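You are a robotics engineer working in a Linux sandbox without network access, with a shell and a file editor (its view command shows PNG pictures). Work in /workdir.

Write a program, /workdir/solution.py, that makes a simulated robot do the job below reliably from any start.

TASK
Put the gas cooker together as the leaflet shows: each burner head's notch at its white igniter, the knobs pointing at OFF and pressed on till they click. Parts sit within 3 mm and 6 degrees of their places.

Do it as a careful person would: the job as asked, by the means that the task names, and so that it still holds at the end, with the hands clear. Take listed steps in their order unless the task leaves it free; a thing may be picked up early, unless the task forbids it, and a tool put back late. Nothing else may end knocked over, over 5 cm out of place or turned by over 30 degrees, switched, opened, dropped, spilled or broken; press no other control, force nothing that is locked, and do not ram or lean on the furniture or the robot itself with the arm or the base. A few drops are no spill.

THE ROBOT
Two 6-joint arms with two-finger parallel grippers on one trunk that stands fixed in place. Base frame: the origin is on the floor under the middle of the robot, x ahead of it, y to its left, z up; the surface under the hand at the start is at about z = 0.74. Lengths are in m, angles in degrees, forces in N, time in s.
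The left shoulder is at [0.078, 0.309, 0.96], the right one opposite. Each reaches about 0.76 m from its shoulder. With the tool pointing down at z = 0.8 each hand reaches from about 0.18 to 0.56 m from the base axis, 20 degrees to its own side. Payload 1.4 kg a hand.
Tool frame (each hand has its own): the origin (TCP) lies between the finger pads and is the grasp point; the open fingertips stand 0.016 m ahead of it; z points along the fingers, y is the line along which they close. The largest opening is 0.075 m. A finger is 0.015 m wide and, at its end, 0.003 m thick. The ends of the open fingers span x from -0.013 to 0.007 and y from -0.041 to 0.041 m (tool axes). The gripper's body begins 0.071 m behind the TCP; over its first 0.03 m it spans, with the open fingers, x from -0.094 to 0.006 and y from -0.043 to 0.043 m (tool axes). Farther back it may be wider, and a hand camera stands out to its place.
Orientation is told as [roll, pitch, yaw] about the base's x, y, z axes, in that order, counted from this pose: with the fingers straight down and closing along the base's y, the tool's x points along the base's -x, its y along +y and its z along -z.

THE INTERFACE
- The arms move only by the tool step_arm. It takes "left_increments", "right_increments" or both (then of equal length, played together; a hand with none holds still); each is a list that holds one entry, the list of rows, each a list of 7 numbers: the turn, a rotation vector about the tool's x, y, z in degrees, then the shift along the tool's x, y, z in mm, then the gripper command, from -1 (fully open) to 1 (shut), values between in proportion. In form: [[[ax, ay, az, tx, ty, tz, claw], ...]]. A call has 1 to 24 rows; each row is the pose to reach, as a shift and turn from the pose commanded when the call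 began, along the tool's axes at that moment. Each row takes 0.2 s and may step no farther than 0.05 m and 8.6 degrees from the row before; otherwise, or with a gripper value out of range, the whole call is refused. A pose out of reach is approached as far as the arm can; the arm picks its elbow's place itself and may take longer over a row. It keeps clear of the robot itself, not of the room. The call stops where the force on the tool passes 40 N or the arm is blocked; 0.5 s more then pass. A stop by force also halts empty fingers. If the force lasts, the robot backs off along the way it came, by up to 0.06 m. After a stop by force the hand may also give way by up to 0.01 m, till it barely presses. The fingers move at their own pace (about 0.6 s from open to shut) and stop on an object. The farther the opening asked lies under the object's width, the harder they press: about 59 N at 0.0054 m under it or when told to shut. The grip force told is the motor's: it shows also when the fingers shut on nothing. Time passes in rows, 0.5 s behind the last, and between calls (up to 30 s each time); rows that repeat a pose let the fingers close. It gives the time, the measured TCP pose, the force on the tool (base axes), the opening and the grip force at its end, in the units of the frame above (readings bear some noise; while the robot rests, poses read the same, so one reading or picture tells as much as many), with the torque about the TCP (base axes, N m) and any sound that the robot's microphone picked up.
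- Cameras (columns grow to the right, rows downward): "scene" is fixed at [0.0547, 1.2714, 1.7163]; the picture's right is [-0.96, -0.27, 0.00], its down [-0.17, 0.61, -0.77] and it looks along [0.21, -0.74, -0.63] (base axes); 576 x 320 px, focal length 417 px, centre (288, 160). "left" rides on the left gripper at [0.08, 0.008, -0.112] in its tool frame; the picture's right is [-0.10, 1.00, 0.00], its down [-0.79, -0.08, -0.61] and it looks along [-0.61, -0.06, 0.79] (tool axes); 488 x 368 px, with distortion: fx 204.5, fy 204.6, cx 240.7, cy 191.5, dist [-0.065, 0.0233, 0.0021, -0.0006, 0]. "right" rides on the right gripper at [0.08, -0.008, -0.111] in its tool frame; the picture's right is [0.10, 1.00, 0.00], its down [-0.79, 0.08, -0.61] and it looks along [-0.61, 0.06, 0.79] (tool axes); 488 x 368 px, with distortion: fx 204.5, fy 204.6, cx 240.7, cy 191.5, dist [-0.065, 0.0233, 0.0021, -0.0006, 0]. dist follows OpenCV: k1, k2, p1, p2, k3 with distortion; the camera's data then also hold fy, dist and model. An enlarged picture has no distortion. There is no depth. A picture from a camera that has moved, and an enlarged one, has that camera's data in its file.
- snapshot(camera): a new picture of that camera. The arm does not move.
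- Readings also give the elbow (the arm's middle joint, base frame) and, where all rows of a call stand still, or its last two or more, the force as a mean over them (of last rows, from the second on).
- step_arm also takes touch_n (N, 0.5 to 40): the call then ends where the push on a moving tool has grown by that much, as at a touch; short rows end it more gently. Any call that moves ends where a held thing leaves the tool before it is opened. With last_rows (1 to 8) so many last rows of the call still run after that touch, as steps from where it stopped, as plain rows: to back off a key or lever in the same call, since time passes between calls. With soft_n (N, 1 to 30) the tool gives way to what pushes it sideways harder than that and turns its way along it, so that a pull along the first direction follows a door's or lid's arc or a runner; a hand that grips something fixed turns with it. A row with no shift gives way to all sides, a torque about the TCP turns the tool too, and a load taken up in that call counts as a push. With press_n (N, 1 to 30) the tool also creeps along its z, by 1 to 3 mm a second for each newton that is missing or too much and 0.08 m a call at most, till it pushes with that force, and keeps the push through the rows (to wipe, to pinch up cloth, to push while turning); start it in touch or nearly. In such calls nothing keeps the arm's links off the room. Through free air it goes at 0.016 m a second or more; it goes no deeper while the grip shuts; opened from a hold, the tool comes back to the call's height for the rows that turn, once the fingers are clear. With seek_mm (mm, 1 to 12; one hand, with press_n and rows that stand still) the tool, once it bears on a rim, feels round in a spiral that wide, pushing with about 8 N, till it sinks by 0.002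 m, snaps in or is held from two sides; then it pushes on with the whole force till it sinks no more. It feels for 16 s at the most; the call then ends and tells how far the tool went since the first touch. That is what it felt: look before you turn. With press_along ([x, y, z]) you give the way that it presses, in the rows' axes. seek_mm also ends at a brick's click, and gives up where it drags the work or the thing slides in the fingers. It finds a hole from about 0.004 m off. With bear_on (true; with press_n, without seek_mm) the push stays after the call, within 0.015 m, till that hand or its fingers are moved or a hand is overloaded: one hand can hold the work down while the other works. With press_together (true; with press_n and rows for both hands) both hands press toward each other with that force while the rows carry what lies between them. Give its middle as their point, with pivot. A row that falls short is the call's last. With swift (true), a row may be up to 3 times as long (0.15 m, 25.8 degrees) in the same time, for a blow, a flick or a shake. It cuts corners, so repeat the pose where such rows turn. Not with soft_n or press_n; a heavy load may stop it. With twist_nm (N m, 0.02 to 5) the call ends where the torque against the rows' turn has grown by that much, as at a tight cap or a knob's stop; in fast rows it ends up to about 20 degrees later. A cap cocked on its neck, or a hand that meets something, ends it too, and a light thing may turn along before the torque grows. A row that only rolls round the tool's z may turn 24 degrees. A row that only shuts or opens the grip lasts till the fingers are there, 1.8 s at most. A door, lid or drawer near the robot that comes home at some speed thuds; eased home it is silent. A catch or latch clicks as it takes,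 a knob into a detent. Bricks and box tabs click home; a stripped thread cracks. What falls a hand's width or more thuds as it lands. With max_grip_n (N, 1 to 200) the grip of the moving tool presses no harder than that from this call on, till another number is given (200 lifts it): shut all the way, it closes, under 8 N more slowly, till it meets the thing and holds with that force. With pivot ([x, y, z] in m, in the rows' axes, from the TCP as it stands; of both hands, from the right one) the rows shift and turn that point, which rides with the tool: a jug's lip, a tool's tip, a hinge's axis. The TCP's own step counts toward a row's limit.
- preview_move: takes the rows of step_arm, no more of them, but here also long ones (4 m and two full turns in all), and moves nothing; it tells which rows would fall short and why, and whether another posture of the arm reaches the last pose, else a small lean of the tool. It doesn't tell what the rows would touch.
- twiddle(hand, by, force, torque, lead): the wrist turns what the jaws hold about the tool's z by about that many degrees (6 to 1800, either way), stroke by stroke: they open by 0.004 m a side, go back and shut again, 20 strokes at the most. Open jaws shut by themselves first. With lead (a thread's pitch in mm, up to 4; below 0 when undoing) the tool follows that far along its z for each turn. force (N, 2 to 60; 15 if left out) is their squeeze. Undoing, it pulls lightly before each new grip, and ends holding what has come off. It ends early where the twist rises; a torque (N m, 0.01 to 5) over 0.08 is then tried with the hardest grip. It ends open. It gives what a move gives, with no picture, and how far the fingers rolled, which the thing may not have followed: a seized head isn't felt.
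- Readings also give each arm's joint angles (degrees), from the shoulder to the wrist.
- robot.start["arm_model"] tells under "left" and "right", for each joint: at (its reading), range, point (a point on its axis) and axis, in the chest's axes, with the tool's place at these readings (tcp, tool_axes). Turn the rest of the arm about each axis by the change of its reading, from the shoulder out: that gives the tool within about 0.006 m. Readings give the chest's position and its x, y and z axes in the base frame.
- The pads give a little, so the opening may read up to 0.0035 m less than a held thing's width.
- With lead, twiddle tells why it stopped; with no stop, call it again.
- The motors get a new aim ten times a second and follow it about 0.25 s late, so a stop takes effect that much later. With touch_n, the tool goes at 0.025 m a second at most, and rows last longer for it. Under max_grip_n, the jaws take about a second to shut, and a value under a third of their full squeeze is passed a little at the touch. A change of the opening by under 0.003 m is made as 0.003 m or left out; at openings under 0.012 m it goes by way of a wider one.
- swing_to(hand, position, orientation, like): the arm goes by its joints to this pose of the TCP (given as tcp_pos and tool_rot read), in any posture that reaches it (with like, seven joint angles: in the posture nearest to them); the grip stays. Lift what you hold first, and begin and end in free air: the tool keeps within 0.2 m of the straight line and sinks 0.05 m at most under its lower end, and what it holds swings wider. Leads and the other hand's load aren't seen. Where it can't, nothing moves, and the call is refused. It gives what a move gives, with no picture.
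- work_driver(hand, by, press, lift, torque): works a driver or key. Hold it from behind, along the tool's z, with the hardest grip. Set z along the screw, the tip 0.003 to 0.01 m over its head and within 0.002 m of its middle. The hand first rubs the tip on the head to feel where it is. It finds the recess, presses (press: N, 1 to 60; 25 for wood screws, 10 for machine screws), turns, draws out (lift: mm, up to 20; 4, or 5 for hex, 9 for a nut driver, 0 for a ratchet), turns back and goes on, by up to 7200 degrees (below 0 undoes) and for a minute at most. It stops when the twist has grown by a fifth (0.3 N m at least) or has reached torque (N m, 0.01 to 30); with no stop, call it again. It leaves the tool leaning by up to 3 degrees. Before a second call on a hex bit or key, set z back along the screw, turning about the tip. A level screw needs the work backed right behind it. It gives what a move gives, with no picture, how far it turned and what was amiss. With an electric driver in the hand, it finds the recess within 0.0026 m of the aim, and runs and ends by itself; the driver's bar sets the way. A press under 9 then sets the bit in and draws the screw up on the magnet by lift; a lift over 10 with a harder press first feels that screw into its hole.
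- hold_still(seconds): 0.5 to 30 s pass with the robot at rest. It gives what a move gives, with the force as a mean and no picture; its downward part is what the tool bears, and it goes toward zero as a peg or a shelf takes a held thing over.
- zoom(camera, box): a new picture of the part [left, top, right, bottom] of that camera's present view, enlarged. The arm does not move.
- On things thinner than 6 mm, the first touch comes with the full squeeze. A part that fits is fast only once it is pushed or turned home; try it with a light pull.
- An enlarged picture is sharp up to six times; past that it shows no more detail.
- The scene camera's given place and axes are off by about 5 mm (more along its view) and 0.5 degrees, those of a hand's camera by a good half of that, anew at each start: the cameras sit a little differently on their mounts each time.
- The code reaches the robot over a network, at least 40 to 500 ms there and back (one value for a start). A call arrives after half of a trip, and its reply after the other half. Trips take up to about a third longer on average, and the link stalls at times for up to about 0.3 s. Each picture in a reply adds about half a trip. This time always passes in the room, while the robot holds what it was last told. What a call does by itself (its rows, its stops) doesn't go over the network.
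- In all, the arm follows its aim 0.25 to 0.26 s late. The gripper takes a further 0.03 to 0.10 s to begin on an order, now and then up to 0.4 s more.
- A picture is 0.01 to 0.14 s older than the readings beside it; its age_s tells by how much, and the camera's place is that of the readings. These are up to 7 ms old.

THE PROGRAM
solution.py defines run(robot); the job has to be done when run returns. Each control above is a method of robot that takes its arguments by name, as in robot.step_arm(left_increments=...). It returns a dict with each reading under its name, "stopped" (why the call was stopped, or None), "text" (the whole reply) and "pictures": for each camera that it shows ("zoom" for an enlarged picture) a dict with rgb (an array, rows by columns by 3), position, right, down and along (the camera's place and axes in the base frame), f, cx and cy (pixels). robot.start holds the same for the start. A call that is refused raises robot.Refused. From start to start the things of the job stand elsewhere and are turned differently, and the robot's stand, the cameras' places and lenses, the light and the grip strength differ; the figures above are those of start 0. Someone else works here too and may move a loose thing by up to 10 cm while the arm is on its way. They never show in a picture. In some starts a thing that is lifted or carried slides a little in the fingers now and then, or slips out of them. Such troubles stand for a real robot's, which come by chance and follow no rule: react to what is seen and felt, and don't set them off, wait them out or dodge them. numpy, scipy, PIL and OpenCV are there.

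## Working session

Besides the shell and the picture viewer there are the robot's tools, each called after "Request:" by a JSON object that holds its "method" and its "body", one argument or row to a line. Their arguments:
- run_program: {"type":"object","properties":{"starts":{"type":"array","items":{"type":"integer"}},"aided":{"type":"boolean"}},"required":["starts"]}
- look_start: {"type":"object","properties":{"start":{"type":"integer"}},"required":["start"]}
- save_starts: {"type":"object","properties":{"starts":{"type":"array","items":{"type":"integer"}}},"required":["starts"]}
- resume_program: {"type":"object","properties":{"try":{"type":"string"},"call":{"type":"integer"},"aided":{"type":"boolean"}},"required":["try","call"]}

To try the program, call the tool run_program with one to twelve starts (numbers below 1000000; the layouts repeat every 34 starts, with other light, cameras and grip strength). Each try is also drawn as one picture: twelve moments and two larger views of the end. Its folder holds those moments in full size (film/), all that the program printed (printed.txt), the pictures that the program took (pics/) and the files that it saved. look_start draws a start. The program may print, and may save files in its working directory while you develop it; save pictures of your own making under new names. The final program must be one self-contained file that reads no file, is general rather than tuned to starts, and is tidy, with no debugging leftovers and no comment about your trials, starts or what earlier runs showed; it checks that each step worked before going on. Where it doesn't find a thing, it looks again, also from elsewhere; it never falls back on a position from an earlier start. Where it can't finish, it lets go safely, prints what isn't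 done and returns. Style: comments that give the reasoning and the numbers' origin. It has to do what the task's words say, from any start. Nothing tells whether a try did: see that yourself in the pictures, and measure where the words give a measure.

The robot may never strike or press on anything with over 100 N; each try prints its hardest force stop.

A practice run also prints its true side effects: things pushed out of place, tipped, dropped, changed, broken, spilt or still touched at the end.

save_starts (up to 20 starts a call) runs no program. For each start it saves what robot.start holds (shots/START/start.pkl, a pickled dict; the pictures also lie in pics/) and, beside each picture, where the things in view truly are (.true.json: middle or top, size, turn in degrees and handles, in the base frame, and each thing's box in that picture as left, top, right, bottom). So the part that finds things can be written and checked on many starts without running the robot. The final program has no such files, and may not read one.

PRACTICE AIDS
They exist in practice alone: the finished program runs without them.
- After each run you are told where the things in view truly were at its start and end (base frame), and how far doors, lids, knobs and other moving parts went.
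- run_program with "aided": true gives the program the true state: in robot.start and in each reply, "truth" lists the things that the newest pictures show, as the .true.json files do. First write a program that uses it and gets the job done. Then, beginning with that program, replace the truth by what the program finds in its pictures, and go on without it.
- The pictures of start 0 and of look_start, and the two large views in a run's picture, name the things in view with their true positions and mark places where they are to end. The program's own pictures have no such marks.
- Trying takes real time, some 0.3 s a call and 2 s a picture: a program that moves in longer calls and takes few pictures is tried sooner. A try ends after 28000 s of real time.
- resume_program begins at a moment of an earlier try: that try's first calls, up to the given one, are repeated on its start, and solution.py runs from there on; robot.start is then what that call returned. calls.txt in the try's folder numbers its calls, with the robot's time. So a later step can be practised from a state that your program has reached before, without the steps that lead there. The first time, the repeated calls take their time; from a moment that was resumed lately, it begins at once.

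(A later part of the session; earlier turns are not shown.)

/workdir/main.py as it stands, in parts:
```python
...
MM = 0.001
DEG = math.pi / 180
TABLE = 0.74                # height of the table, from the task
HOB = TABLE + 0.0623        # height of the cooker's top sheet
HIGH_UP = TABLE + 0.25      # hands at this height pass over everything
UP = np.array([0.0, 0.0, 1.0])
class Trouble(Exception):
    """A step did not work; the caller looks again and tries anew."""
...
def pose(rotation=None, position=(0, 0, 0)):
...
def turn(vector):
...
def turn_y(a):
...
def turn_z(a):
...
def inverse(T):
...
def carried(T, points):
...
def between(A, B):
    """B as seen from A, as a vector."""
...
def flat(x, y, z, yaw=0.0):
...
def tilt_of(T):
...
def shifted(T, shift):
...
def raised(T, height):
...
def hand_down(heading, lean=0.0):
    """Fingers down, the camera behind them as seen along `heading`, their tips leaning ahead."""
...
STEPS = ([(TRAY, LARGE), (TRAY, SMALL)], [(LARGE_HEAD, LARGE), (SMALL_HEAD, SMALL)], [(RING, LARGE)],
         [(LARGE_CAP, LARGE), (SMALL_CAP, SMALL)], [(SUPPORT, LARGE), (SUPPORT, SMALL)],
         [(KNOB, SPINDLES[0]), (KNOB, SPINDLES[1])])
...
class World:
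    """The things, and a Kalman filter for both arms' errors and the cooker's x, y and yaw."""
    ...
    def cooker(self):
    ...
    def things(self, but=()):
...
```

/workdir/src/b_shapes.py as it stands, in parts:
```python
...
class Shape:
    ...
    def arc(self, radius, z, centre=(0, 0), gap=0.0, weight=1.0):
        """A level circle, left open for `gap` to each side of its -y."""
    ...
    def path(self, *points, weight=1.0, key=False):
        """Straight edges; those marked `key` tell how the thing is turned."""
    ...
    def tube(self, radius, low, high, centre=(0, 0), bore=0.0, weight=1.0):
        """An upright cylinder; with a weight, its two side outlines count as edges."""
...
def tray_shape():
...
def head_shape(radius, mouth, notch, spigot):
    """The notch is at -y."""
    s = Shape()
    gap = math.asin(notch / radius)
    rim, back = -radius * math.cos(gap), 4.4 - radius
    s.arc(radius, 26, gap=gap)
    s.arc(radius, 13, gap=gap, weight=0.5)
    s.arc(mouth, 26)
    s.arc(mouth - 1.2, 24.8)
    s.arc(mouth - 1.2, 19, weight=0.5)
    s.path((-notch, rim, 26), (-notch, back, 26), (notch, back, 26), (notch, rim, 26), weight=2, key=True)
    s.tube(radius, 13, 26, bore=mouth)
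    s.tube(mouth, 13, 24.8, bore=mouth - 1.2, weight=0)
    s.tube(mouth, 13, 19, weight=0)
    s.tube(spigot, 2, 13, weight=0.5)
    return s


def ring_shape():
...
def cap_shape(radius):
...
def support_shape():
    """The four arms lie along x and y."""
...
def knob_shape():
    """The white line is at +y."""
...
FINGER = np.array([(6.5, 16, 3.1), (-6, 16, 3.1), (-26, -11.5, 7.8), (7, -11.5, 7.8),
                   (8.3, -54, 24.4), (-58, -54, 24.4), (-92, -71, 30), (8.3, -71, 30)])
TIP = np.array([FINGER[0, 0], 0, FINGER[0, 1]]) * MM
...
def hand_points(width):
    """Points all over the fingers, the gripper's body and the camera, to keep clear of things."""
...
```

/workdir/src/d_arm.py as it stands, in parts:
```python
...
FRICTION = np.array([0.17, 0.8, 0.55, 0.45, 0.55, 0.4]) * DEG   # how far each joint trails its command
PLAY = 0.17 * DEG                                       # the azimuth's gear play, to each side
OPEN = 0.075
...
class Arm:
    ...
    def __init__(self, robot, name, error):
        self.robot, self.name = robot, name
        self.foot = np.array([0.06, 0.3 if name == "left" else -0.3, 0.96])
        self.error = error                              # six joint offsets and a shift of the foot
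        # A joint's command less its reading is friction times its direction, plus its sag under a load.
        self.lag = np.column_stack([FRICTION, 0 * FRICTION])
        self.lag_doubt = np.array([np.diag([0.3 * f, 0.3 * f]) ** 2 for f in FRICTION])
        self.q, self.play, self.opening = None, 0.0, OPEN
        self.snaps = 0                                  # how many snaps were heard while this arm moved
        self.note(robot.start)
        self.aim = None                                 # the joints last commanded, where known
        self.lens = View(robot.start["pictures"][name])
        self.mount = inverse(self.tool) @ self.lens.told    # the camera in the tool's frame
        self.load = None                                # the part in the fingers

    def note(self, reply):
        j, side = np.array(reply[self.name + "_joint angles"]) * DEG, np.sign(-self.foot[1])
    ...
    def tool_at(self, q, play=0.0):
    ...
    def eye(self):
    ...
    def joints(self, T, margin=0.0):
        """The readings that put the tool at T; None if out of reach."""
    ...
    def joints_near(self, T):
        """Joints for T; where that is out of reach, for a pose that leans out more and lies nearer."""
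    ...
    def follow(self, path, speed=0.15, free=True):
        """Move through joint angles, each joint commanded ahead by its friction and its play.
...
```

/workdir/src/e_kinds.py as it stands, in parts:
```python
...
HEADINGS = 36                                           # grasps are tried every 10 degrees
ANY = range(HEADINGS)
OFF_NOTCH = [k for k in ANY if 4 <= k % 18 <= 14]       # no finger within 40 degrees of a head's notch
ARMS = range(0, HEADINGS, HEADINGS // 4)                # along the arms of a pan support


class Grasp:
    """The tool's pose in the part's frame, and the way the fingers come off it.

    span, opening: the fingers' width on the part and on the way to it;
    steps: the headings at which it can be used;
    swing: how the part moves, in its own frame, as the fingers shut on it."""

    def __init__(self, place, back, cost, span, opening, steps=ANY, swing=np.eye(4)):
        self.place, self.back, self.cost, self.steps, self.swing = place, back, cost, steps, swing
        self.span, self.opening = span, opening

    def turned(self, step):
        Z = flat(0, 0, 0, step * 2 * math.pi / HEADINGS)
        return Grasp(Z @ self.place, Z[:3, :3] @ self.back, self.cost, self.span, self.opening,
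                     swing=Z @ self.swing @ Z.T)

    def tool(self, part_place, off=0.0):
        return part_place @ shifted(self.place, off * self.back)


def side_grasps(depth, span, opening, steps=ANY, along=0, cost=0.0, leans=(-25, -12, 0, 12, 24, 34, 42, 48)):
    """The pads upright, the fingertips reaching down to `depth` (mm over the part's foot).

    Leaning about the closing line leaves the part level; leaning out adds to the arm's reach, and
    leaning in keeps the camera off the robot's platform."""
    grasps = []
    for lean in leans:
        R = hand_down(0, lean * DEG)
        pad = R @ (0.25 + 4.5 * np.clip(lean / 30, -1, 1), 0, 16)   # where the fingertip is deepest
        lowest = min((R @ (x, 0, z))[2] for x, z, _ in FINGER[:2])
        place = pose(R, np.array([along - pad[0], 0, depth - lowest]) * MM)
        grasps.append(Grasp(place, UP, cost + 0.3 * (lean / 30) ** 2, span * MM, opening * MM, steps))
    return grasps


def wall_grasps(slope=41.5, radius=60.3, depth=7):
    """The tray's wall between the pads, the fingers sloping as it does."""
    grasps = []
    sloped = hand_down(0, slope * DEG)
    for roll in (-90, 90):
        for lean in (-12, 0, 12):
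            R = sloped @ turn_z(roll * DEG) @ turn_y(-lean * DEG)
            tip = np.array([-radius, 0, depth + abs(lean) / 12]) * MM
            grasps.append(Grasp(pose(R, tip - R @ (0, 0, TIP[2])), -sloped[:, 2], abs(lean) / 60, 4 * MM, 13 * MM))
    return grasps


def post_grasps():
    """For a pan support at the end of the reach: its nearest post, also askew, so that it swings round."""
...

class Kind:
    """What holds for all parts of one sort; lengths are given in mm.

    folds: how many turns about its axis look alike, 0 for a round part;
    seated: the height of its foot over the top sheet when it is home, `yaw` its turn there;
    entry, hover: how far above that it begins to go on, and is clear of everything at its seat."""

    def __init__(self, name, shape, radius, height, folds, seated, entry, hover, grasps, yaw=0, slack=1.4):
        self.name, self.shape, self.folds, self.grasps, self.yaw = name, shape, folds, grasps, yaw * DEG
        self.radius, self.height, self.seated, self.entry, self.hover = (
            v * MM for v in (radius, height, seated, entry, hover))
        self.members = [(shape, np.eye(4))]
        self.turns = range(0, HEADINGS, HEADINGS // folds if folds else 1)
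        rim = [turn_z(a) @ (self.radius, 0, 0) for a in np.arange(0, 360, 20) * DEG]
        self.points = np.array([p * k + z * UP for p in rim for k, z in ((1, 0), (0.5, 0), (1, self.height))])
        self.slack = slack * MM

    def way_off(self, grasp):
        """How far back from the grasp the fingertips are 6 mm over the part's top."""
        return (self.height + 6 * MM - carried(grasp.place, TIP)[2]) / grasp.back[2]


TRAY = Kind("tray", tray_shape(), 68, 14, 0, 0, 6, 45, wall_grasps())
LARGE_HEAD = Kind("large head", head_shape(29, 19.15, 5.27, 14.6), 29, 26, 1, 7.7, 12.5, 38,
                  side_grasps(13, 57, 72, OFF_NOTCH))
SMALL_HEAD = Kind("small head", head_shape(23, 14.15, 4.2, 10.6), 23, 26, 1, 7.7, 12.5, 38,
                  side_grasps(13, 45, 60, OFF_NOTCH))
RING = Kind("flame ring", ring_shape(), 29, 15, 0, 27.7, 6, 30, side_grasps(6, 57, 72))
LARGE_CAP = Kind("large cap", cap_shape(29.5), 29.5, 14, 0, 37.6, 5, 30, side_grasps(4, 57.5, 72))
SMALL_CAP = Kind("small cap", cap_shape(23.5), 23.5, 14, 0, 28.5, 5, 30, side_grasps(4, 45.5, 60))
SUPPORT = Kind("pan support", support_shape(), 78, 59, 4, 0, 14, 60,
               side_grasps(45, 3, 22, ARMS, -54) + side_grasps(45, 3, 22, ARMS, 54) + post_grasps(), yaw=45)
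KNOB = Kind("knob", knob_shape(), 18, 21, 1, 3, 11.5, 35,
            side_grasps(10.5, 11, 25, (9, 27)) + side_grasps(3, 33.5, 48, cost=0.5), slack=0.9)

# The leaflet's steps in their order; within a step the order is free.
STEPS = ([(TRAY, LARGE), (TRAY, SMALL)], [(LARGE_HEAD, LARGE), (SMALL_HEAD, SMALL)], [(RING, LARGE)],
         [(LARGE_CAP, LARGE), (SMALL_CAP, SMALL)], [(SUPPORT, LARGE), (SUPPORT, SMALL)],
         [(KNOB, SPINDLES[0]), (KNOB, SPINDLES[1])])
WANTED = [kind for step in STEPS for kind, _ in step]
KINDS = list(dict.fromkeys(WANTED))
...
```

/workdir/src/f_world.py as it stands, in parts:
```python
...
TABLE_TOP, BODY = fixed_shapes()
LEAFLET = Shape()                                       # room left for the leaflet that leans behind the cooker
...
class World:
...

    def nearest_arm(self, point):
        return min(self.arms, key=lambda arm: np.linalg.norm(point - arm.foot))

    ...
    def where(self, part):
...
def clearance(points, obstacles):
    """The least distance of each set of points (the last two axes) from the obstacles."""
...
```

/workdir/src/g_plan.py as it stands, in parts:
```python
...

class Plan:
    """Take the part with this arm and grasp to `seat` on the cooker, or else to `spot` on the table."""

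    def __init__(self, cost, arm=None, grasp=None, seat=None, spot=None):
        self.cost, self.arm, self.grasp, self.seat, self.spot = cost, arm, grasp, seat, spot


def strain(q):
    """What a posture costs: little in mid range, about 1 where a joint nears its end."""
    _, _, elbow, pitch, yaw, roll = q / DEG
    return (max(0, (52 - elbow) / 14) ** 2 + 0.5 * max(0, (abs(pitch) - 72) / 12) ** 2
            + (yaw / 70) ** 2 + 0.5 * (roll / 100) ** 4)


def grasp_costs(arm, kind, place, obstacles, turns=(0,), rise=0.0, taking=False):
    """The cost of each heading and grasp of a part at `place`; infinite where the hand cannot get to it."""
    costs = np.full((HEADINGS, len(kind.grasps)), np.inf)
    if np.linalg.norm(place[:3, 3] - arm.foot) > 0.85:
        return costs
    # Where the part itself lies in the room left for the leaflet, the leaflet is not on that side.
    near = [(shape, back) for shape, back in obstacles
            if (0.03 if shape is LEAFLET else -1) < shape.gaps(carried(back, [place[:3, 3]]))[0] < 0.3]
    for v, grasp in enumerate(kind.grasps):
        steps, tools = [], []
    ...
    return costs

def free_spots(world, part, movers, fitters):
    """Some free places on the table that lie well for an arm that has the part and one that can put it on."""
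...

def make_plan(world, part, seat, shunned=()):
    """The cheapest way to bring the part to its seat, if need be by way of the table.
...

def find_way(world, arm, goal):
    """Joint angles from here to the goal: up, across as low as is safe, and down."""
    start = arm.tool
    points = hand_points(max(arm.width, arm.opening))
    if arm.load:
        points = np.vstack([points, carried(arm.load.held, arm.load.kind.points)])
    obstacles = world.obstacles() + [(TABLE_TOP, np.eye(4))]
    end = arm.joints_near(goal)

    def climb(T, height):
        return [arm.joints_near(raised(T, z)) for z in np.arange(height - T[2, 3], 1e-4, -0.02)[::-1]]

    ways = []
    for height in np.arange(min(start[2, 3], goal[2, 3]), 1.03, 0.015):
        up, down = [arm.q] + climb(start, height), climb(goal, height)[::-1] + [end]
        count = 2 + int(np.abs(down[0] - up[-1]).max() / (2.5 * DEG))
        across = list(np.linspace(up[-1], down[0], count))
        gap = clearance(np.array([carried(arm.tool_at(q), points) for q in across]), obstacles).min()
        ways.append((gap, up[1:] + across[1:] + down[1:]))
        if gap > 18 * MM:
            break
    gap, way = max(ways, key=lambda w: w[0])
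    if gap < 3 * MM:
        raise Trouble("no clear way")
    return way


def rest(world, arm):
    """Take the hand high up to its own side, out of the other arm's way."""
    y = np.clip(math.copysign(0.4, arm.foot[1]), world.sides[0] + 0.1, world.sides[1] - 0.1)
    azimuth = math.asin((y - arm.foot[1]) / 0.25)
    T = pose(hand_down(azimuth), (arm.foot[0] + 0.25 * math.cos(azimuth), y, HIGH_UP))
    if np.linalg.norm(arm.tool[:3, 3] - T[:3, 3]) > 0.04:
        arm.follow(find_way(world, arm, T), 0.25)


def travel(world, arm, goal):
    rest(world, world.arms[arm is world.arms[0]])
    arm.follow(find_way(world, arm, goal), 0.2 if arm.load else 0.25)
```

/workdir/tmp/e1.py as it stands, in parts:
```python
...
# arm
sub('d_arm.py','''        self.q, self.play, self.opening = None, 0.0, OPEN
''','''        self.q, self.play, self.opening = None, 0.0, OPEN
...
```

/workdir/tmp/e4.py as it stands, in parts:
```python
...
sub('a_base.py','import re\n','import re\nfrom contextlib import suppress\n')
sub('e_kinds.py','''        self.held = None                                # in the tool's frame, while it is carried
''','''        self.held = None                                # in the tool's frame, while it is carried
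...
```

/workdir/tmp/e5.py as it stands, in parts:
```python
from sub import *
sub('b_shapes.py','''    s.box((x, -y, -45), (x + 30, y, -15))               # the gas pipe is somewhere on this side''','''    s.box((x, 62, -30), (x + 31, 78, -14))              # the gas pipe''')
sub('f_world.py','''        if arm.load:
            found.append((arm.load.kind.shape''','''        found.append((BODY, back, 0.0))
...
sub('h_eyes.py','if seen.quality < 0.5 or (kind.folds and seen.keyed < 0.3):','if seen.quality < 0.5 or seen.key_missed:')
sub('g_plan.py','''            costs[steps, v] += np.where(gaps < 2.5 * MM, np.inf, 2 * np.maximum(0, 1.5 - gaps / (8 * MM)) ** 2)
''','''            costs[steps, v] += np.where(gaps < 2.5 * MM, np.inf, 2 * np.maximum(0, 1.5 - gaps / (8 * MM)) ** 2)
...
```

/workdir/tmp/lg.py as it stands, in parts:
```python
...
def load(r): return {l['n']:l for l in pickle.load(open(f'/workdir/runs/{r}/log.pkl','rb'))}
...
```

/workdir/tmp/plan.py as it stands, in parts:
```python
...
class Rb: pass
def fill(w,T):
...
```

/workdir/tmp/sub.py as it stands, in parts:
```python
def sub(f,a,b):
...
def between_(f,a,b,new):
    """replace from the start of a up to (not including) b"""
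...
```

```bash
cd /workdir && cp -r src tmp/src_v21 && cat > tmp/e40.py <<'E'
from sub import *
sub('d_arm.py','PLAY = 0.17 * DEG ','PLAY = 0.14 * DEG ')

# ---- shapes: undersides
sub('b_shapes.py','''    s.tube(spigot, 2, 13, weight=0.5)
''','''    s.tube(spigot, 1, 13, weight=0.5)
    s.arc(spigot, 1, weight=0.5)
''')
sub('b_shapes.py','''    s.path((-notch, rim, 26), (-notch, back, 26), (notch, back, 26), (notch, rim, 26), weight=2, key=True)
''','''    for z in (13, 26):
        s.path((-notch, rim, z), (-notch, back, z), (notch, back, z), (notch, rim, z), weight=2, key=True)
''')

# ---- kinds
between_('e_kinds.py','class Grasp:','def wall_grasps','''class Grasp:
    """The tool's pose in the part's frame, and the way the fingers come off it.

    back: that way, in the part's frame; None for straight up in the room;
    span, opening: the fingers' width on the part and on the way to it;
    steps: the headings at which it can be used;
    swing: how the part moves, in its own frame, as the fingers shut on it."""

    def __init__(self, place, back, cost, span, opening, steps=ANY, swing=np.eye(4)):
        self.place, self.back, self.cost, self.steps, self.swing = place, back, cost, steps, swing
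        self.span, self.opening = span, opening

    def turned(self, step):
        Z = TURNS[step]
        return Grasp(Z @ self.place, Z[:3, :3] @ self.back, self.cost, self.span, self.opening,
                     swing=Z @ self.swing @ Z.T)

    def tool(self, part_place, off=0.0):
        return shifted(part_place @ self.place, off * (UP if self.back is None else part_place[:3, :3] @ self.back))


def pinch(lean):
    """The tool's pose with upright pads whose deepest point is at the origin."""
    R = hand_down(0, lean * DEG)
    pad = R @ (0.25 + 4.5 * np.clip(lean / 30, -1, 1), 0, 16)       # a little inside the fingertip's lower corner
    lowest = min((R @ (x, 0, z))[2] for x, z, _ in FINGER[:2])
    return pose(R, np.array([-pad[0], 0, -lowest]) * MM)


def side_grasps(depth, span, opening, steps=ANY, along=0, cost=0.0, leans=(-25, -12, 0, 12, 24, 34, 42, 48)):
    """The pads upright, the fingertips reaching down to `depth` (mm over the part's foot).

    Leaning about the closing line leaves the part level; leaning out adds to the arm's reach, and
    leaning in keeps the camera off the robot's platform."""
    return [Grasp(shifted(pinch(lean), np.array([along, 0, depth]) * MM), UP, cost + 0.3 * (lean / 30) ** 2,
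                  span * MM, opening * MM, steps) for lean in leans]


''')
sub('e_kinds.py','''ANY = range(HEADINGS)
''','''ANY = range(HEADINGS)
TURNS = [flat(0, 0, 0, step * 2 * math.pi / HEADINGS) for step in ANY]
''')
between_('e_kinds.py','class Kind:','# The leaflet\'s steps','''class Kind:
    """What holds for all parts of one sort; lengths are given in mm.

    folds: how many turns about its axis look alike, 0 for a round part;
    seated: the height of its foot over the top sheet when it is home, `yaw` its turn there;
    entry, hover: how far above that it begins to go on, and is clear of everything at its seat;
    rim: how high over its foot the fingers can span it, however it lies; 0 where it is too wide."""

    def __init__(self, name, shape, radius, height, folds, seated, entry, hover, grasps, rim=0, yaw=0, slack=1.4):
        self.name, self.shape, self.folds, self.grasps, self.yaw = name, shape, folds, grasps, yaw * DEG
        self.radius, self.height, self.seated, self.entry, self.hover, self.rim, self.slack = (
            v * MM for v in (radius, height, seated, entry, hover, rim, slack))
        self.members = [(shape, np.eye(4))]
        self.turns = range(0, HEADINGS, HEADINGS // folds if folds else 1)
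        ring = [turn_z(a) @ (self.radius, 0, 0) for a in np.arange(0, 360, 20) * DEG]
        self.points = np.array([p * k + z * UP for p in ring for k, z in ((1, 0), (0.5, 0), (1, self.height))])

    def way_off(self, grasp):
        """How far back from the grasp the fingertips are 6 mm over the part's top."""
        if grasp.back is None:
            return self.radius + 12 * MM
        return (self.height + 6 * MM - carried(grasp.place, TIP)[2]) / grasp.back[2]

    def lying(self, R):
        """The part's pose when it lies over the origin, turned by R."""
        return pose(R, -np.r_[R[:2, 2] * self.height / 2, (self.points @ R[2]).min()])

    def attitudes(self):
        """How it may lie after a fall, in steps that an outline's fit can bridge; the wide parts only lean."""
        step, most = (22.5 * DEG, math.pi) if self.rim else (10 * DEG, 50 * DEG)
        return [self.lying(turn_z(a) @ turn_y(tilt)) for tilt in np.arange(0, most + step / 2, step)
                for a in np.arange(0, 2 * math.pi, 2 * math.pi / max(1, round(2 * math.pi * math.sin(tilt) / step)))]


TRAY = Kind("tray", tray_shape(), 68, 14, 0, 0, 6, 45, wall_grasps())
LARGE_HEAD = Kind("large head", head_shape(29, 19.15, 5.27, 14.6), 29, 26, 1, 7.7, 12.5, 38,
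                  side_grasps(13, 57, 72, OFF_NOTCH), rim=19.5)
SMALL_HEAD = Kind("small head", head_shape(23, 14.15, 4.2, 10.6), 23, 26, 1, 7.7, 12.5, 38,
                  side_grasps(13, 45, 60, OFF_NOTCH), rim=19.5)
RING = Kind("flame ring", ring_shape(), 29, 15, 0, 27.7, 6, 30, side_grasps(6, 57, 72), rim=10.5)
LARGE_CAP = Kind("large cap", cap_shape(29.5), 29.5, 14, 0, 37.6, 5, 30, side_grasps(4, 57.5, 72), rim=8)
SMALL_CAP = Kind("small cap", cap_shape(23.5), 23.5, 14, 0, 28.5, 5, 30, side_grasps(4, 45.5, 60), rim=8)
SUPPORT = Kind("pan support", support_shape(), 78, 59, 4, 0, 14, 60,
               side_grasps(45, 3, 22, ARMS, -54) + side_grasps(45, 3, 22, ARMS, 54) + post_grasps(), yaw=45)
KNOB = Kind("knob", knob_shape(), 18, 21, 1, 3, 11.5, 35,
            side_grasps(10.5, 11, 25, (9, 27)) + side_grasps(3, 33.5, 48, cost=0.5), rim=4.5, slack=0.9)

''')
sub('d_arm.py','''        self.load = None                                # the part in the fingers
''','''        self.load = None                                # the part in the fingers
        self.shunned = []                               # tool poses at which the present part has gone wrong
''')

# ---- world
sub('f_world.py','''    def nearest_arm(self, point):''','''    def other(self, arm):
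        return self.arms[arm is self.arms[0]]

    def parking(self, arm):
        """The tool's pose high up at the arm's own side, out of the other arm's way."""
        y = np.clip(math.copysign(0.4, arm.foot[1]), self.sides[0] + 0.1, self.sides[1] - 0.1)
        azimuth = math.asin((y - arm.foot[1]) / 0.25)
        return pose(hand_down(azimuth), (arm.foot[0] + 0.25 * math.cos(azimuth), y, HIGH_UP))

    def nearest_arm(self, point):''')

# ---- plan
between_('g_plan.py','class Plan:','def strain','''class Plan:
    """Take the part with this arm and grasp to `seat` on the cooker, to `spot` on the table, or else set it right."""

    def __init__(self, cost, arm=None, grasp=None, seat=None, spot=None):
        self.cost, self.arm, self.grasp, self.seat, self.spot = cost, arm, grasp, seat, spot


''')
between_('g_plan.py','def grasp_costs','def free_spots','''def reach_costs(world, arm, part, options, rise=0.0):
    """What it costs to bring the hand to the part, for each (grasp, pose of the part) at one place.

    The cost is infinite where the arm does not reach, the hand does not fit, or it cannot `rise` from there."""
    costs, ways = np.full(len(options), np.inf), {}
    for i, (grasp, place) in enumerate(options):
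        way = grasp.tool(place), grasp.tool(place, 0.03)
        postures = [arm.joints(way[0], 2 * DEG)]
        if postures[0] is not None:
            postures += [arm.joints(T, 2 * DEG) for T in (way[1], raised(way[0], rise))]
        if all(q is not None for q in postures):
            ways[i] = way
            costs[i] = grasp.cost + max(map(strain, postures)) + sum(
                3 for T in arm.shunned if (np.abs(between(T, way[0])) < [0.02] * 3 + [13 * DEG] * 3).all())
    if not ways:
        return costs
    body = carried(place, part.kind.points)
    middle, tools = body.mean(0), np.array(list(ways.values()))
    # Where the part itself lies in the room left for the leaflet, the leaflet is not on that side.
    near = [(shape, back) for shape, back in world.obstacles(but=[part])
            if (0.03 if shape is LEAFLET else -1) < shape.gaps(carried(back, [middle]))[0] < 0.3]
    hand = hand_points(grasp.opening)
    points = np.einsum("nwij,pj->nwpi", tools[..., :3, :3], hand) + tools[..., None, :3, 3]
    over_table = (points[..., 2] - TABLE + 0.012 * (hand[:, 2] > -0.02)).min((1, 2))
    points[..., 2] = np.maximum(points[..., 2], body[:, 2].min() + 0.012)   # tips may brush what it lies on
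    gaps = np.minimum(clearance(points, near).min(1), over_table)
    extra = np.where(gaps < 2.5 * MM, np.inf, 2 * np.maximum(0, 1.5 - gaps / (8 * MM)) ** 2)
    eyes = (tools @ arm.mount[:, 3]).mean(1)[:, None, :3]
    sight = clearance(middle + (eyes - middle) * np.linspace(0.3, 1, 20)[:, None], near)
    extra += 1.5 * np.clip(1 - sight / 0.015, 0, 1.5) ** 2          # something may hide the part from the camera
    parked = np.linalg.norm(tools[:, 0, :2, 3] - world.parking(world.other(arm))[:2, 3], axis=1)
    costs[list(ways)] += extra + np.maximum(0, (0.27 - parked) / 0.07) ** 2
    return costs


def grasp_costs(world, arm, part, place, turns=(0,), rise=0.0, taking=False):
    """The cost of each heading and grasp of the part at `place`."""
    costs = np.full((HEADINGS, len(part.kind.grasps)), np.inf)
    if np.linalg.norm(place[:3, 3] - arm.foot) < 0.85:
        for v, grasp in enumerate(part.kind.grasps):
            steps = list({(k + t) % HEADINGS for k in grasp.steps for t in turns})
            swing = grasp.swing if taking else np.eye(4)
            costs[steps, v] = reach_costs(world, arm, part, [(grasp, place @ TURNS[k] @ swing) for k in steps], rise)
    return costs


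''')
between_('g_plan.py','def make_plan','def find_way','''def landing(world, arm, part, grasp, spots):
    """Cost and pose of the part when it is set down on one of the spots, as upright as the hand can turn it."""
    kind, best = part.kind, (np.inf, None)
    for tilt in sorted(np.arange(-96, 97, 6), key=abs) if kind.rim else [0]:
        lying = kind.lying(turn(tilt * DEG * grasp.place[:3, 1]))
        cost = abs(tilt) / 12 + 2 * (tilt != 0)
        if cost < best[0] and tilt_of(lying @ grasp.place) > 115 * DEG:
            for spot in spots:
                places = [pose(position=spot) @ Z @ lying for Z in TURNS]
                costs = cost + reach_costs(world, arm, part, [(grasp, place) for place in places])
                best = min(best, (costs.min(), places[np.argmin(costs)]), key=lambda option: option[0])
    return best


def righting_plan(world, part):
    """Span a tumbled part across its level diameter, so that leaning the hand the other way turns it back.

    The table lets the hand lean by about 100 degrees in all; what lies upside down may need two goes."""
    kind, place = part.kind, part.place
    middle = carried(place, kind.rim * UP)
    depth = min(6 * MM, middle[2] - carried(place, kind.points)[:, 2].min() - 2.5 * MM)
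    span, opening = kind.grasps[-1].span, min(OPEN, kind.grasps[-1].opening + 6 * MM)
    best = Plan(np.inf)
    for arm in world.arms:
        spots = free_spots(world, part, [arm], [arm])[:3]
        for lean in range(-42, 55, 8):
            for side in (-1, 1):                        # the camera on one side of the part's axis or the other
                grasps = []
                for Z in TURNS:
                    T = inverse(place) @ shifted(Z @ pinch(lean), middle - depth * UP)
                    if abs(T[2, 1]) < math.sin(11 * DEG) and side * Z[:3, 0] @ place[:3, 2] >= 0:
                        grasps.append(Grasp(T, None, 0.3 * (lean / 30) ** 2 + 30 * T[2, 1] ** 2, span, opening))
                costs = reach_costs(world, arm, part, [(grasp, place) for grasp in grasps])
                if costs.min(initial=np.inf) < best.cost:
                    grasp = grasps[np.argmin(costs)]
                    cost = costs.min() + landing(world, arm, part, grasp, spots)[0] - grasp.cost
                    best = min(best, Plan(cost, arm, grasp), key=lambda plan: plan.cost)
    return best


def make_plan(world, part, seat):
    """The cheapest way to bring the part to its seat, if need be by way of the table."""
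    kind = part.kind
    if kind.rim and tilt_of(part.place) > 10 * DEG:
        return righting_plan(world, part)
    take, give, best = {}, {}, Plan(np.inf)
    for arm in world.arms:
        take[arm] = grasp_costs(world, arm, part, part.place, taking=True)
        costs = grasp_costs(world, arm, part, world.cooker @ seat, kind.turns, kind.entry + 0.01)
        give[arm] = np.array([np.roll(costs, -t, 0) for t in kind.turns])
        total = take[arm] + give[arm]
        t, step, v = np.unravel_index(np.argmin(total), total.shape)
        if total[t, step, v] < best.cost:
            best = Plan(total[t, step, v], arm, kind.grasps[v].turned(step), seat=seat @ TURNS[kind.turns[t]])
    detour = 2.0                                        # what putting it down on the way costs
    least_take, least_give = (min(costs.min() for costs in table.values()) for table in (take, give))
    if best.cost <= least_take + detour + least_give:
        return best
    movers = [arm for arm in world.arms if np.isfinite(take[arm].min())]
    fitters = [arm for arm in world.arms if give[arm].min() < least_give + 0.5]
    for spot in free_spots(world, part, movers, fitters):
        there = {arm: grasp_costs(world, arm, part, pose(position=spot), ANY) for arm in {*movers, *fitters}}
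        for yaw in ANY:
            onward = min((np.roll(there[arm], -yaw, 0) + give[arm]).min() for arm in fitters)
            for arm in movers:
                total = take[arm] + np.roll(there[arm], -yaw, 0) + onward + detour
                step, v = np.unravel_index(np.argmin(total), total.shape)
                if total[step, v] < best.cost:
                    best = Plan(total[step, v], arm, kind.grasps[v].turned(step), spot=pose(position=spot) @ TURNS[yaw])
    return best


''')
between_('g_plan.py','def find_way',None,'''def find_way(world, arm, goal):
    """Joint angles from here to the goal: up, across as low as is safe, and down."""
    start = arm.tool
    points = hand_points(max(arm.width, arm.opening))
    if arm.load:
        points = np.vstack([points, carried(arm.load.held, arm.load.kind.points)])
    end, safe = arm.joints_near(goal), 18 * MM

    def gap(postures, obstacle):
        return clearance(np.array([carried(arm.tool_at(q), points) for q in postures]), [obstacle]).min()

    def climb(T, height):
        return [arm.joints_near(raised(T, z)) for z in np.arange(height - T[2, 3], 1e-4, -0.02)[::-1]]

    # The room left for walls and leaflet is generous: a way may go as far into it as its ends do.
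    obstacles = world.obstacles() + [(TABLE_TOP, np.eye(4))]
    allowed = [max(0, safe - gap([arm.q, end], o)) if o[0] in (world.walls, LEAFLET) else 0 for o in obstacles]
    ways = []
    for height in np.arange(min(start[2, 3], goal[2, 3]), 1.03, 0.015):
        up, down = [arm.q] + climb(start, height), climb(goal, height)[::-1] + [end]
        count = 2 + int(np.abs(down[0] - up[-1]).max() / (2.5 * DEG))
        across = list(np.linspace(up[-1], down[0], count))
        ways.append((min(gap(across, o) + a for o, a in zip(obstacles, allowed)), up[1:] + across[1:] + down[1:]))
        if ways[-1][0] > safe - MM:
            break
    least, way = max(ways, key=lambda w: w[0])
    if least < 3 * MM:
        raise Trouble("no clear way")
    return way


def rest(world, arm):
    T = world.parking(arm)
    if np.linalg.norm(arm.tool[:3, 3] - T[:3, 3]) > 0.04:
        arm.follow(find_way(world, arm, T), 0.25)


def travel(world, arm, goal):
    rest(world, world.other(arm))
    arm.follow(find_way(world, arm, goal), 0.15 if arm.load else 0.25)


''')
E
PYTHONPATH=$PYTHONPATH:tmp python tmp/e40.py && ./build.sh && nproc && (seq 0 33 | xargs -P 4 -n 1 python tmp/plan.py 2>&1 | sort -n)
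```

```text
2
0 9s 
1 10s 
2 15s large head: R2.5* l0 e99/78 r-47/42 > L0.5 l24 e86/58 r-25/13 | small head: L3.0* l0 e126/86 r-49/58 > L0.9 l34 e122/66 r-25/21
3 10s large head: R3.2* l12 e49/96 r-21/60 > L0.9 l34 e56/59 r-28/20 | small cap: L2.3 l48 e132/62 r3/2
4 8s 
5 22s small head: L2.0* l0 e136/112 r-40/36 > L0.0 l0 e113/64 r-43/35 | knob: L2.5 l34 e130/67 r-80/22 | knob: R4.1* l12 e51/82 r-39/50 > L1.8 l34 e134/61 r-11/13
6 23s large head: R3.0* l0 e70/82 r61/-58 > L0.9 l34 e100/54 r23/-14 | small head: L3.3* l0 e107/95 r64/-48 > L1.2 l42 e141/65 r6/-4 | small cap: L2.0 l42 e154/64 r-2/-4 | pan support: L3.4 l55 e53/89 r39/-39 | pan support: R3.1 l60 e98/58 r-10/-6
7 10s small head: L2.9* l0 e94/102 r-48/59 > L0.9 l34 e134/62 r-25/17 | pan support: R1.9 l48 e55/75 r-43/-8
8 10s large head: L2.3 l25 e96/89 r-62/110 | knob: L2.2 l25 e127/55 r31/-103
9 8s 
10 14s small head: L2.5* l12 e142/98 r31/-1 > L0.4 l24 e140/76 r-11/4 | flame ring: L2.5 l0 e110/65 r24/16 | large cap: L2.1 l25 e149/75 r-59/71 | knob: L2.5 l12 e133/76 r-56/-31
11 6s knob: L4.3 l48 e146/54 r54/-21 | knob: L5.2 l48 e134/40 r65/-10
12 10s flame ring: L3.8 l12 e129/83 r-47/31 | large cap: L3.3 l25 e125/87 r-31/-52 | knob: L3.8 l12 e152/63 r-56/71
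13 28s pan support: L6.2 l55 e52/124 r-3/-40 | knob: L4.8* l0 e109/105 r6/-82 > L2.5 l34 e114/49 r78/-17 | knob: L4.7* l12 e146/97 r98/-3 > L2.1 l34 e151/49 r5/2
14 9s small head: L3.9* l12 e65/91 r-48/66 > L1.7 l48 e134/56 r-20/14 | flame ring: L1.9 l34 e126/50 r-1/-3 | large cap: L2.0 l42 e147/69 r-3/-2 | small cap: L2.3 l48 e132/60 r-3/-1 | pan support: L1.9 l48 e55/74 r22/42
15 9s 
16 10s large head: L1.8 l34 e49/51 r-94/34 | small head: L3.4* l0 e93/79 r-50/69 > L1.3 l42 e123/55 r-24/5 | large cap: L1.8 l34 e75/60 r58/-4 | small cap: L2.0 l42 e138/54 r3/-2 | pan support: L2.1 l48 e57/83 r36/41
17 8s small cap: L2.0 l42 e147/68 r-6/2
18 9s small head: L3.3* l0 e96/109 r56/-54 > L1.2 l42 e151/59 r8/-8 | small cap: L2.0 l42 e143/59 r3/0 | pan support: L2.0 l48 e46/100 r6/34
19 9s tray: R2.5 l43 e148/109 r-31/-71
20 9s 
21 9s 
22 9s large cap: L1.8 l12 e143/62 r-88/-76 | pan support: L2.8 l50 e53/129 r34/-35
23 20s small head: L2.5* l25 e125/82 r0/0 > L0.1 l12 e128/56 r0/-5 | flame ring: L2.3 l42 e54/130 r-7/-2 | large cap: L3.2 l12 e156/90 r69/-2 | knob: L6.6* l12 e148/122 r-51/78 > L0.4 l0 e122/109 r-78/-24
24 23s large head: R2.9* l24 e60/91 r29/-22 > L0.4 l24 e113/65 r21/-22 | pan support: L3.1 l55 e49/111 r-7/-39 | pan support: R2.4 l50 e115/55 r-24/-4
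25 23s pan support: L1.9 l48 e57/108 r-1/49 | knob: L5.5* l12 e137/73 r112/8 > L2.6 l42 e144/63 r0/-13 | knob: L5.2* l0 e99/93 r-11/93 > L2.8 l42 e102/57 r-79/-3
26 9s 
27 8s 
28 9s 
29 8s large cap: L2.4 l48 e50/113 r11/0
30 9s tray: L2.2 l42 e109/113 r96/66
31 7s small head: L2.6 l48 e112/53 r103/-10 | small cap: L2.3 l48 e164/55 r9/-2
32 10s large head: R2.5* l0 e94/55 r42/-54 > L0.4 l24 e121/60 r12/-20 | small head: L2.9* l0 e106/98 r-35/60 > L0.8 l34 e130/62 r-23/17
33 5s 
```

```bash
cd /workdir && cat > tmp/kn.py <<'E'
from plan import *
np.set_printoptions(precision=1,suppress=True,linewidth=200)
for s in map(int,sys.argv[1:]):
    r=Rb();r.start=pickle.load(open(f'shots/{s}/start.pkl','rb'));w=World(r);fill(w,things(s))
    for step in STEPS:
        for kind,at in sorted(step,key=lambda j:-carried(w.cooker,[j[1][0]*MM,0,0])[1]):
            p=max([p for p in w.parts if p.kind is kind and p.seat is None],key=lambda p:p.place[1,3])
            seat=flat(at[0]*MM,at[1]*MM,kind.seated,kind.yaw)
            if kind is KNOB:
                print(s,(w.cooker@seat)[:3,3].round(3).tolist())
                for arm in w.arms:
                    c=grasp_costs(w,arm,p,w.cooker@seat,kind.turns,kind.entry+.01)
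                    for i in np.argsort(c.ravel())[:4]:
                        k,v=np.unravel_index(i,c.shape)
                        if not np.isfinite(c[k,v]): break
                        g=kind.grasps[v].turned(k);T=g.tool(w.cooker@seat);P=carried(T,hand_points(g.opening));P[:,2]=np.maximum(P[:,2],HOB+.015)
                        ob=w.obstacles(but=[p]);e=(T@arm.mount)[:3,3];m=(w.cooker@seat)[:3,3]+.007*UP
                        print('   ',arm.name,'%.1f'%c[k,v],'k',k,'lean %.0f span %.0f'%(math.acos(-T[2,2])/DEG,g.span/MM),'q',arm.joints(T)/DEG,'gap %.1f sight %.1f'%(clearance(P,ob)/MM,clearance(m+(e-m)*np.linspace(.3,1,40)[:,None],ob)/MM))
            p.seat=seat
E
cd tmp && python kn.py 11 25 13 2>&1 | sed 's/^/ /' ; cd .. ; python tmp/kn.py 11 25 13
```

```text
 Traceback (most recent call last):
   File "/workdir/tmp/kn.py", line 4, in <module>
     r=Rb();r.start=pickle.load(open(f'shots/{s}/start.pkl','rb'));w=World(r);fill(w,things(s))
                                ~~~~^^^^^^^^^^^^^^^^^^^^^^^^^^^^^
 FileNotFoundError: [Errno 2] No such file or directory: 'shots/11/start.pkl'
11 [0.697, 0.223, 0.805]
    left 2.6 k 28 lean 48 span 34 q [-11.6  62.6  55.   18.7 -22.2 -21.6] gap 6.8 sight 6.3
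    left 3.5 k 27 lean 48 span 11 q [ -9.9  59.2  60.5  14.  -13.9 -12.9] gap 6.0 sight -0.8
    left 3.9 k 28 lean 42 span 34 q [-10.7  69.9  37.3  34.8 -19.3 -23. ] gap 11.9 sight 6.7
    left 4.1 k 27 lean 48 span 34 q [ -9.9  59.8  61.   12.8 -13.9 -12.9] gap 5.6 sight -0.8
11 [0.711, 0.132, 0.805]
    left 3.4 k 26 lean 48 span 34 q [-16.8  70.1  40.7  22.2 -11.7 -10.8] gap 6.8 sight 12.0
25 [0.672, 0.268, 0.805]
    left 1.5 k 28 lean 42 span 34 q [ -5.5  56.7  63.5  19.3 -12.3 -14. ] gap 11.9 sight 6.9
    left 1.9 k 29 lean 42 span 34 q [ -7.   59.   58.6  24.5 -19.5 -23.2] gap 7.3 sight 16.1
    left 2.1 k 30 lean 42 span 34 q [ -8.2  62.9  50.2  32.7 -26.2 -33.1] gap 7.3 sight 22.6
    left 2.6 k 28 lean 48 span 34 q [ -6.1  52.6  74.8   6.2 -14.1 -13. ] gap 6.8 sight 6.6
25 [0.677, 0.177, 0.805]
    left 1.1 k 26 lean 42 span 34 q [-12.   60.   57.3  20.8  -3.3  -3.7] gap 11.9 sight 11.7
    left 1.8 k 25 lean 42 span 34 q [-10.4  60.1  57.2  20.9   4.4   4.9] gap 7.3 sight 22.0
    left 1.8 k 24 lean 42 span 34 q [-8.9 61.4 54.3 23.7 12.  13.7] gap 7.3 sight 22.6
    left 2.1 k 26 lean 48 span 34 q [-12.2  55.2  70.2   6.7  -3.8  -3.5] gap 6.8 sight 11.9
13 [0.66, 0.261, 0.805]
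    left 1.2 k 29 lean 34 span 34 q [ -5.8  62.2  49.   36.5 -11.4 -17.5] gap 13.0 sight 15.9
    left 1.4 k 28 lean 34 span 34 q [-4.7 60.7 52.1 33.6 -5.4 -8. ] gap 13.0 sight 6.5
    left 1.5 k 28 lean 42 span 34 q [-5.1 52.8 71.  14.6 -6.8 -7.6] gap 11.9 sight 6.9
    left 1.8 k 29 lean 42 span 34 q [ -6.7  54.1  68.2  17.8 -14.3 -16.5] gap 7.3 sight 16.0
13 [0.652, 0.17, 0.805]
    left 1.2 k 26 lean 42 span 34 q [-12.   53.7  69.4  14.9   2.    2.2] gap 11.9 sight 11.7
    left 1.2 k 26 lean 34 span 34 q [-12.1  62.1  49.5  34.4   1.6   2.4] gap 13.0 sight 11.9
    left 1.4 k 25 lean 34 span 34 q [-11.   63.   47.7  36.1   7.8  11.7] gap 13.0 sight 22.0
    left 1.8 k 25 lean 42 span 34 q [-10.4  54.5  67.8  16.7   9.7  11. ] gap 7.3 sight 21.6
```

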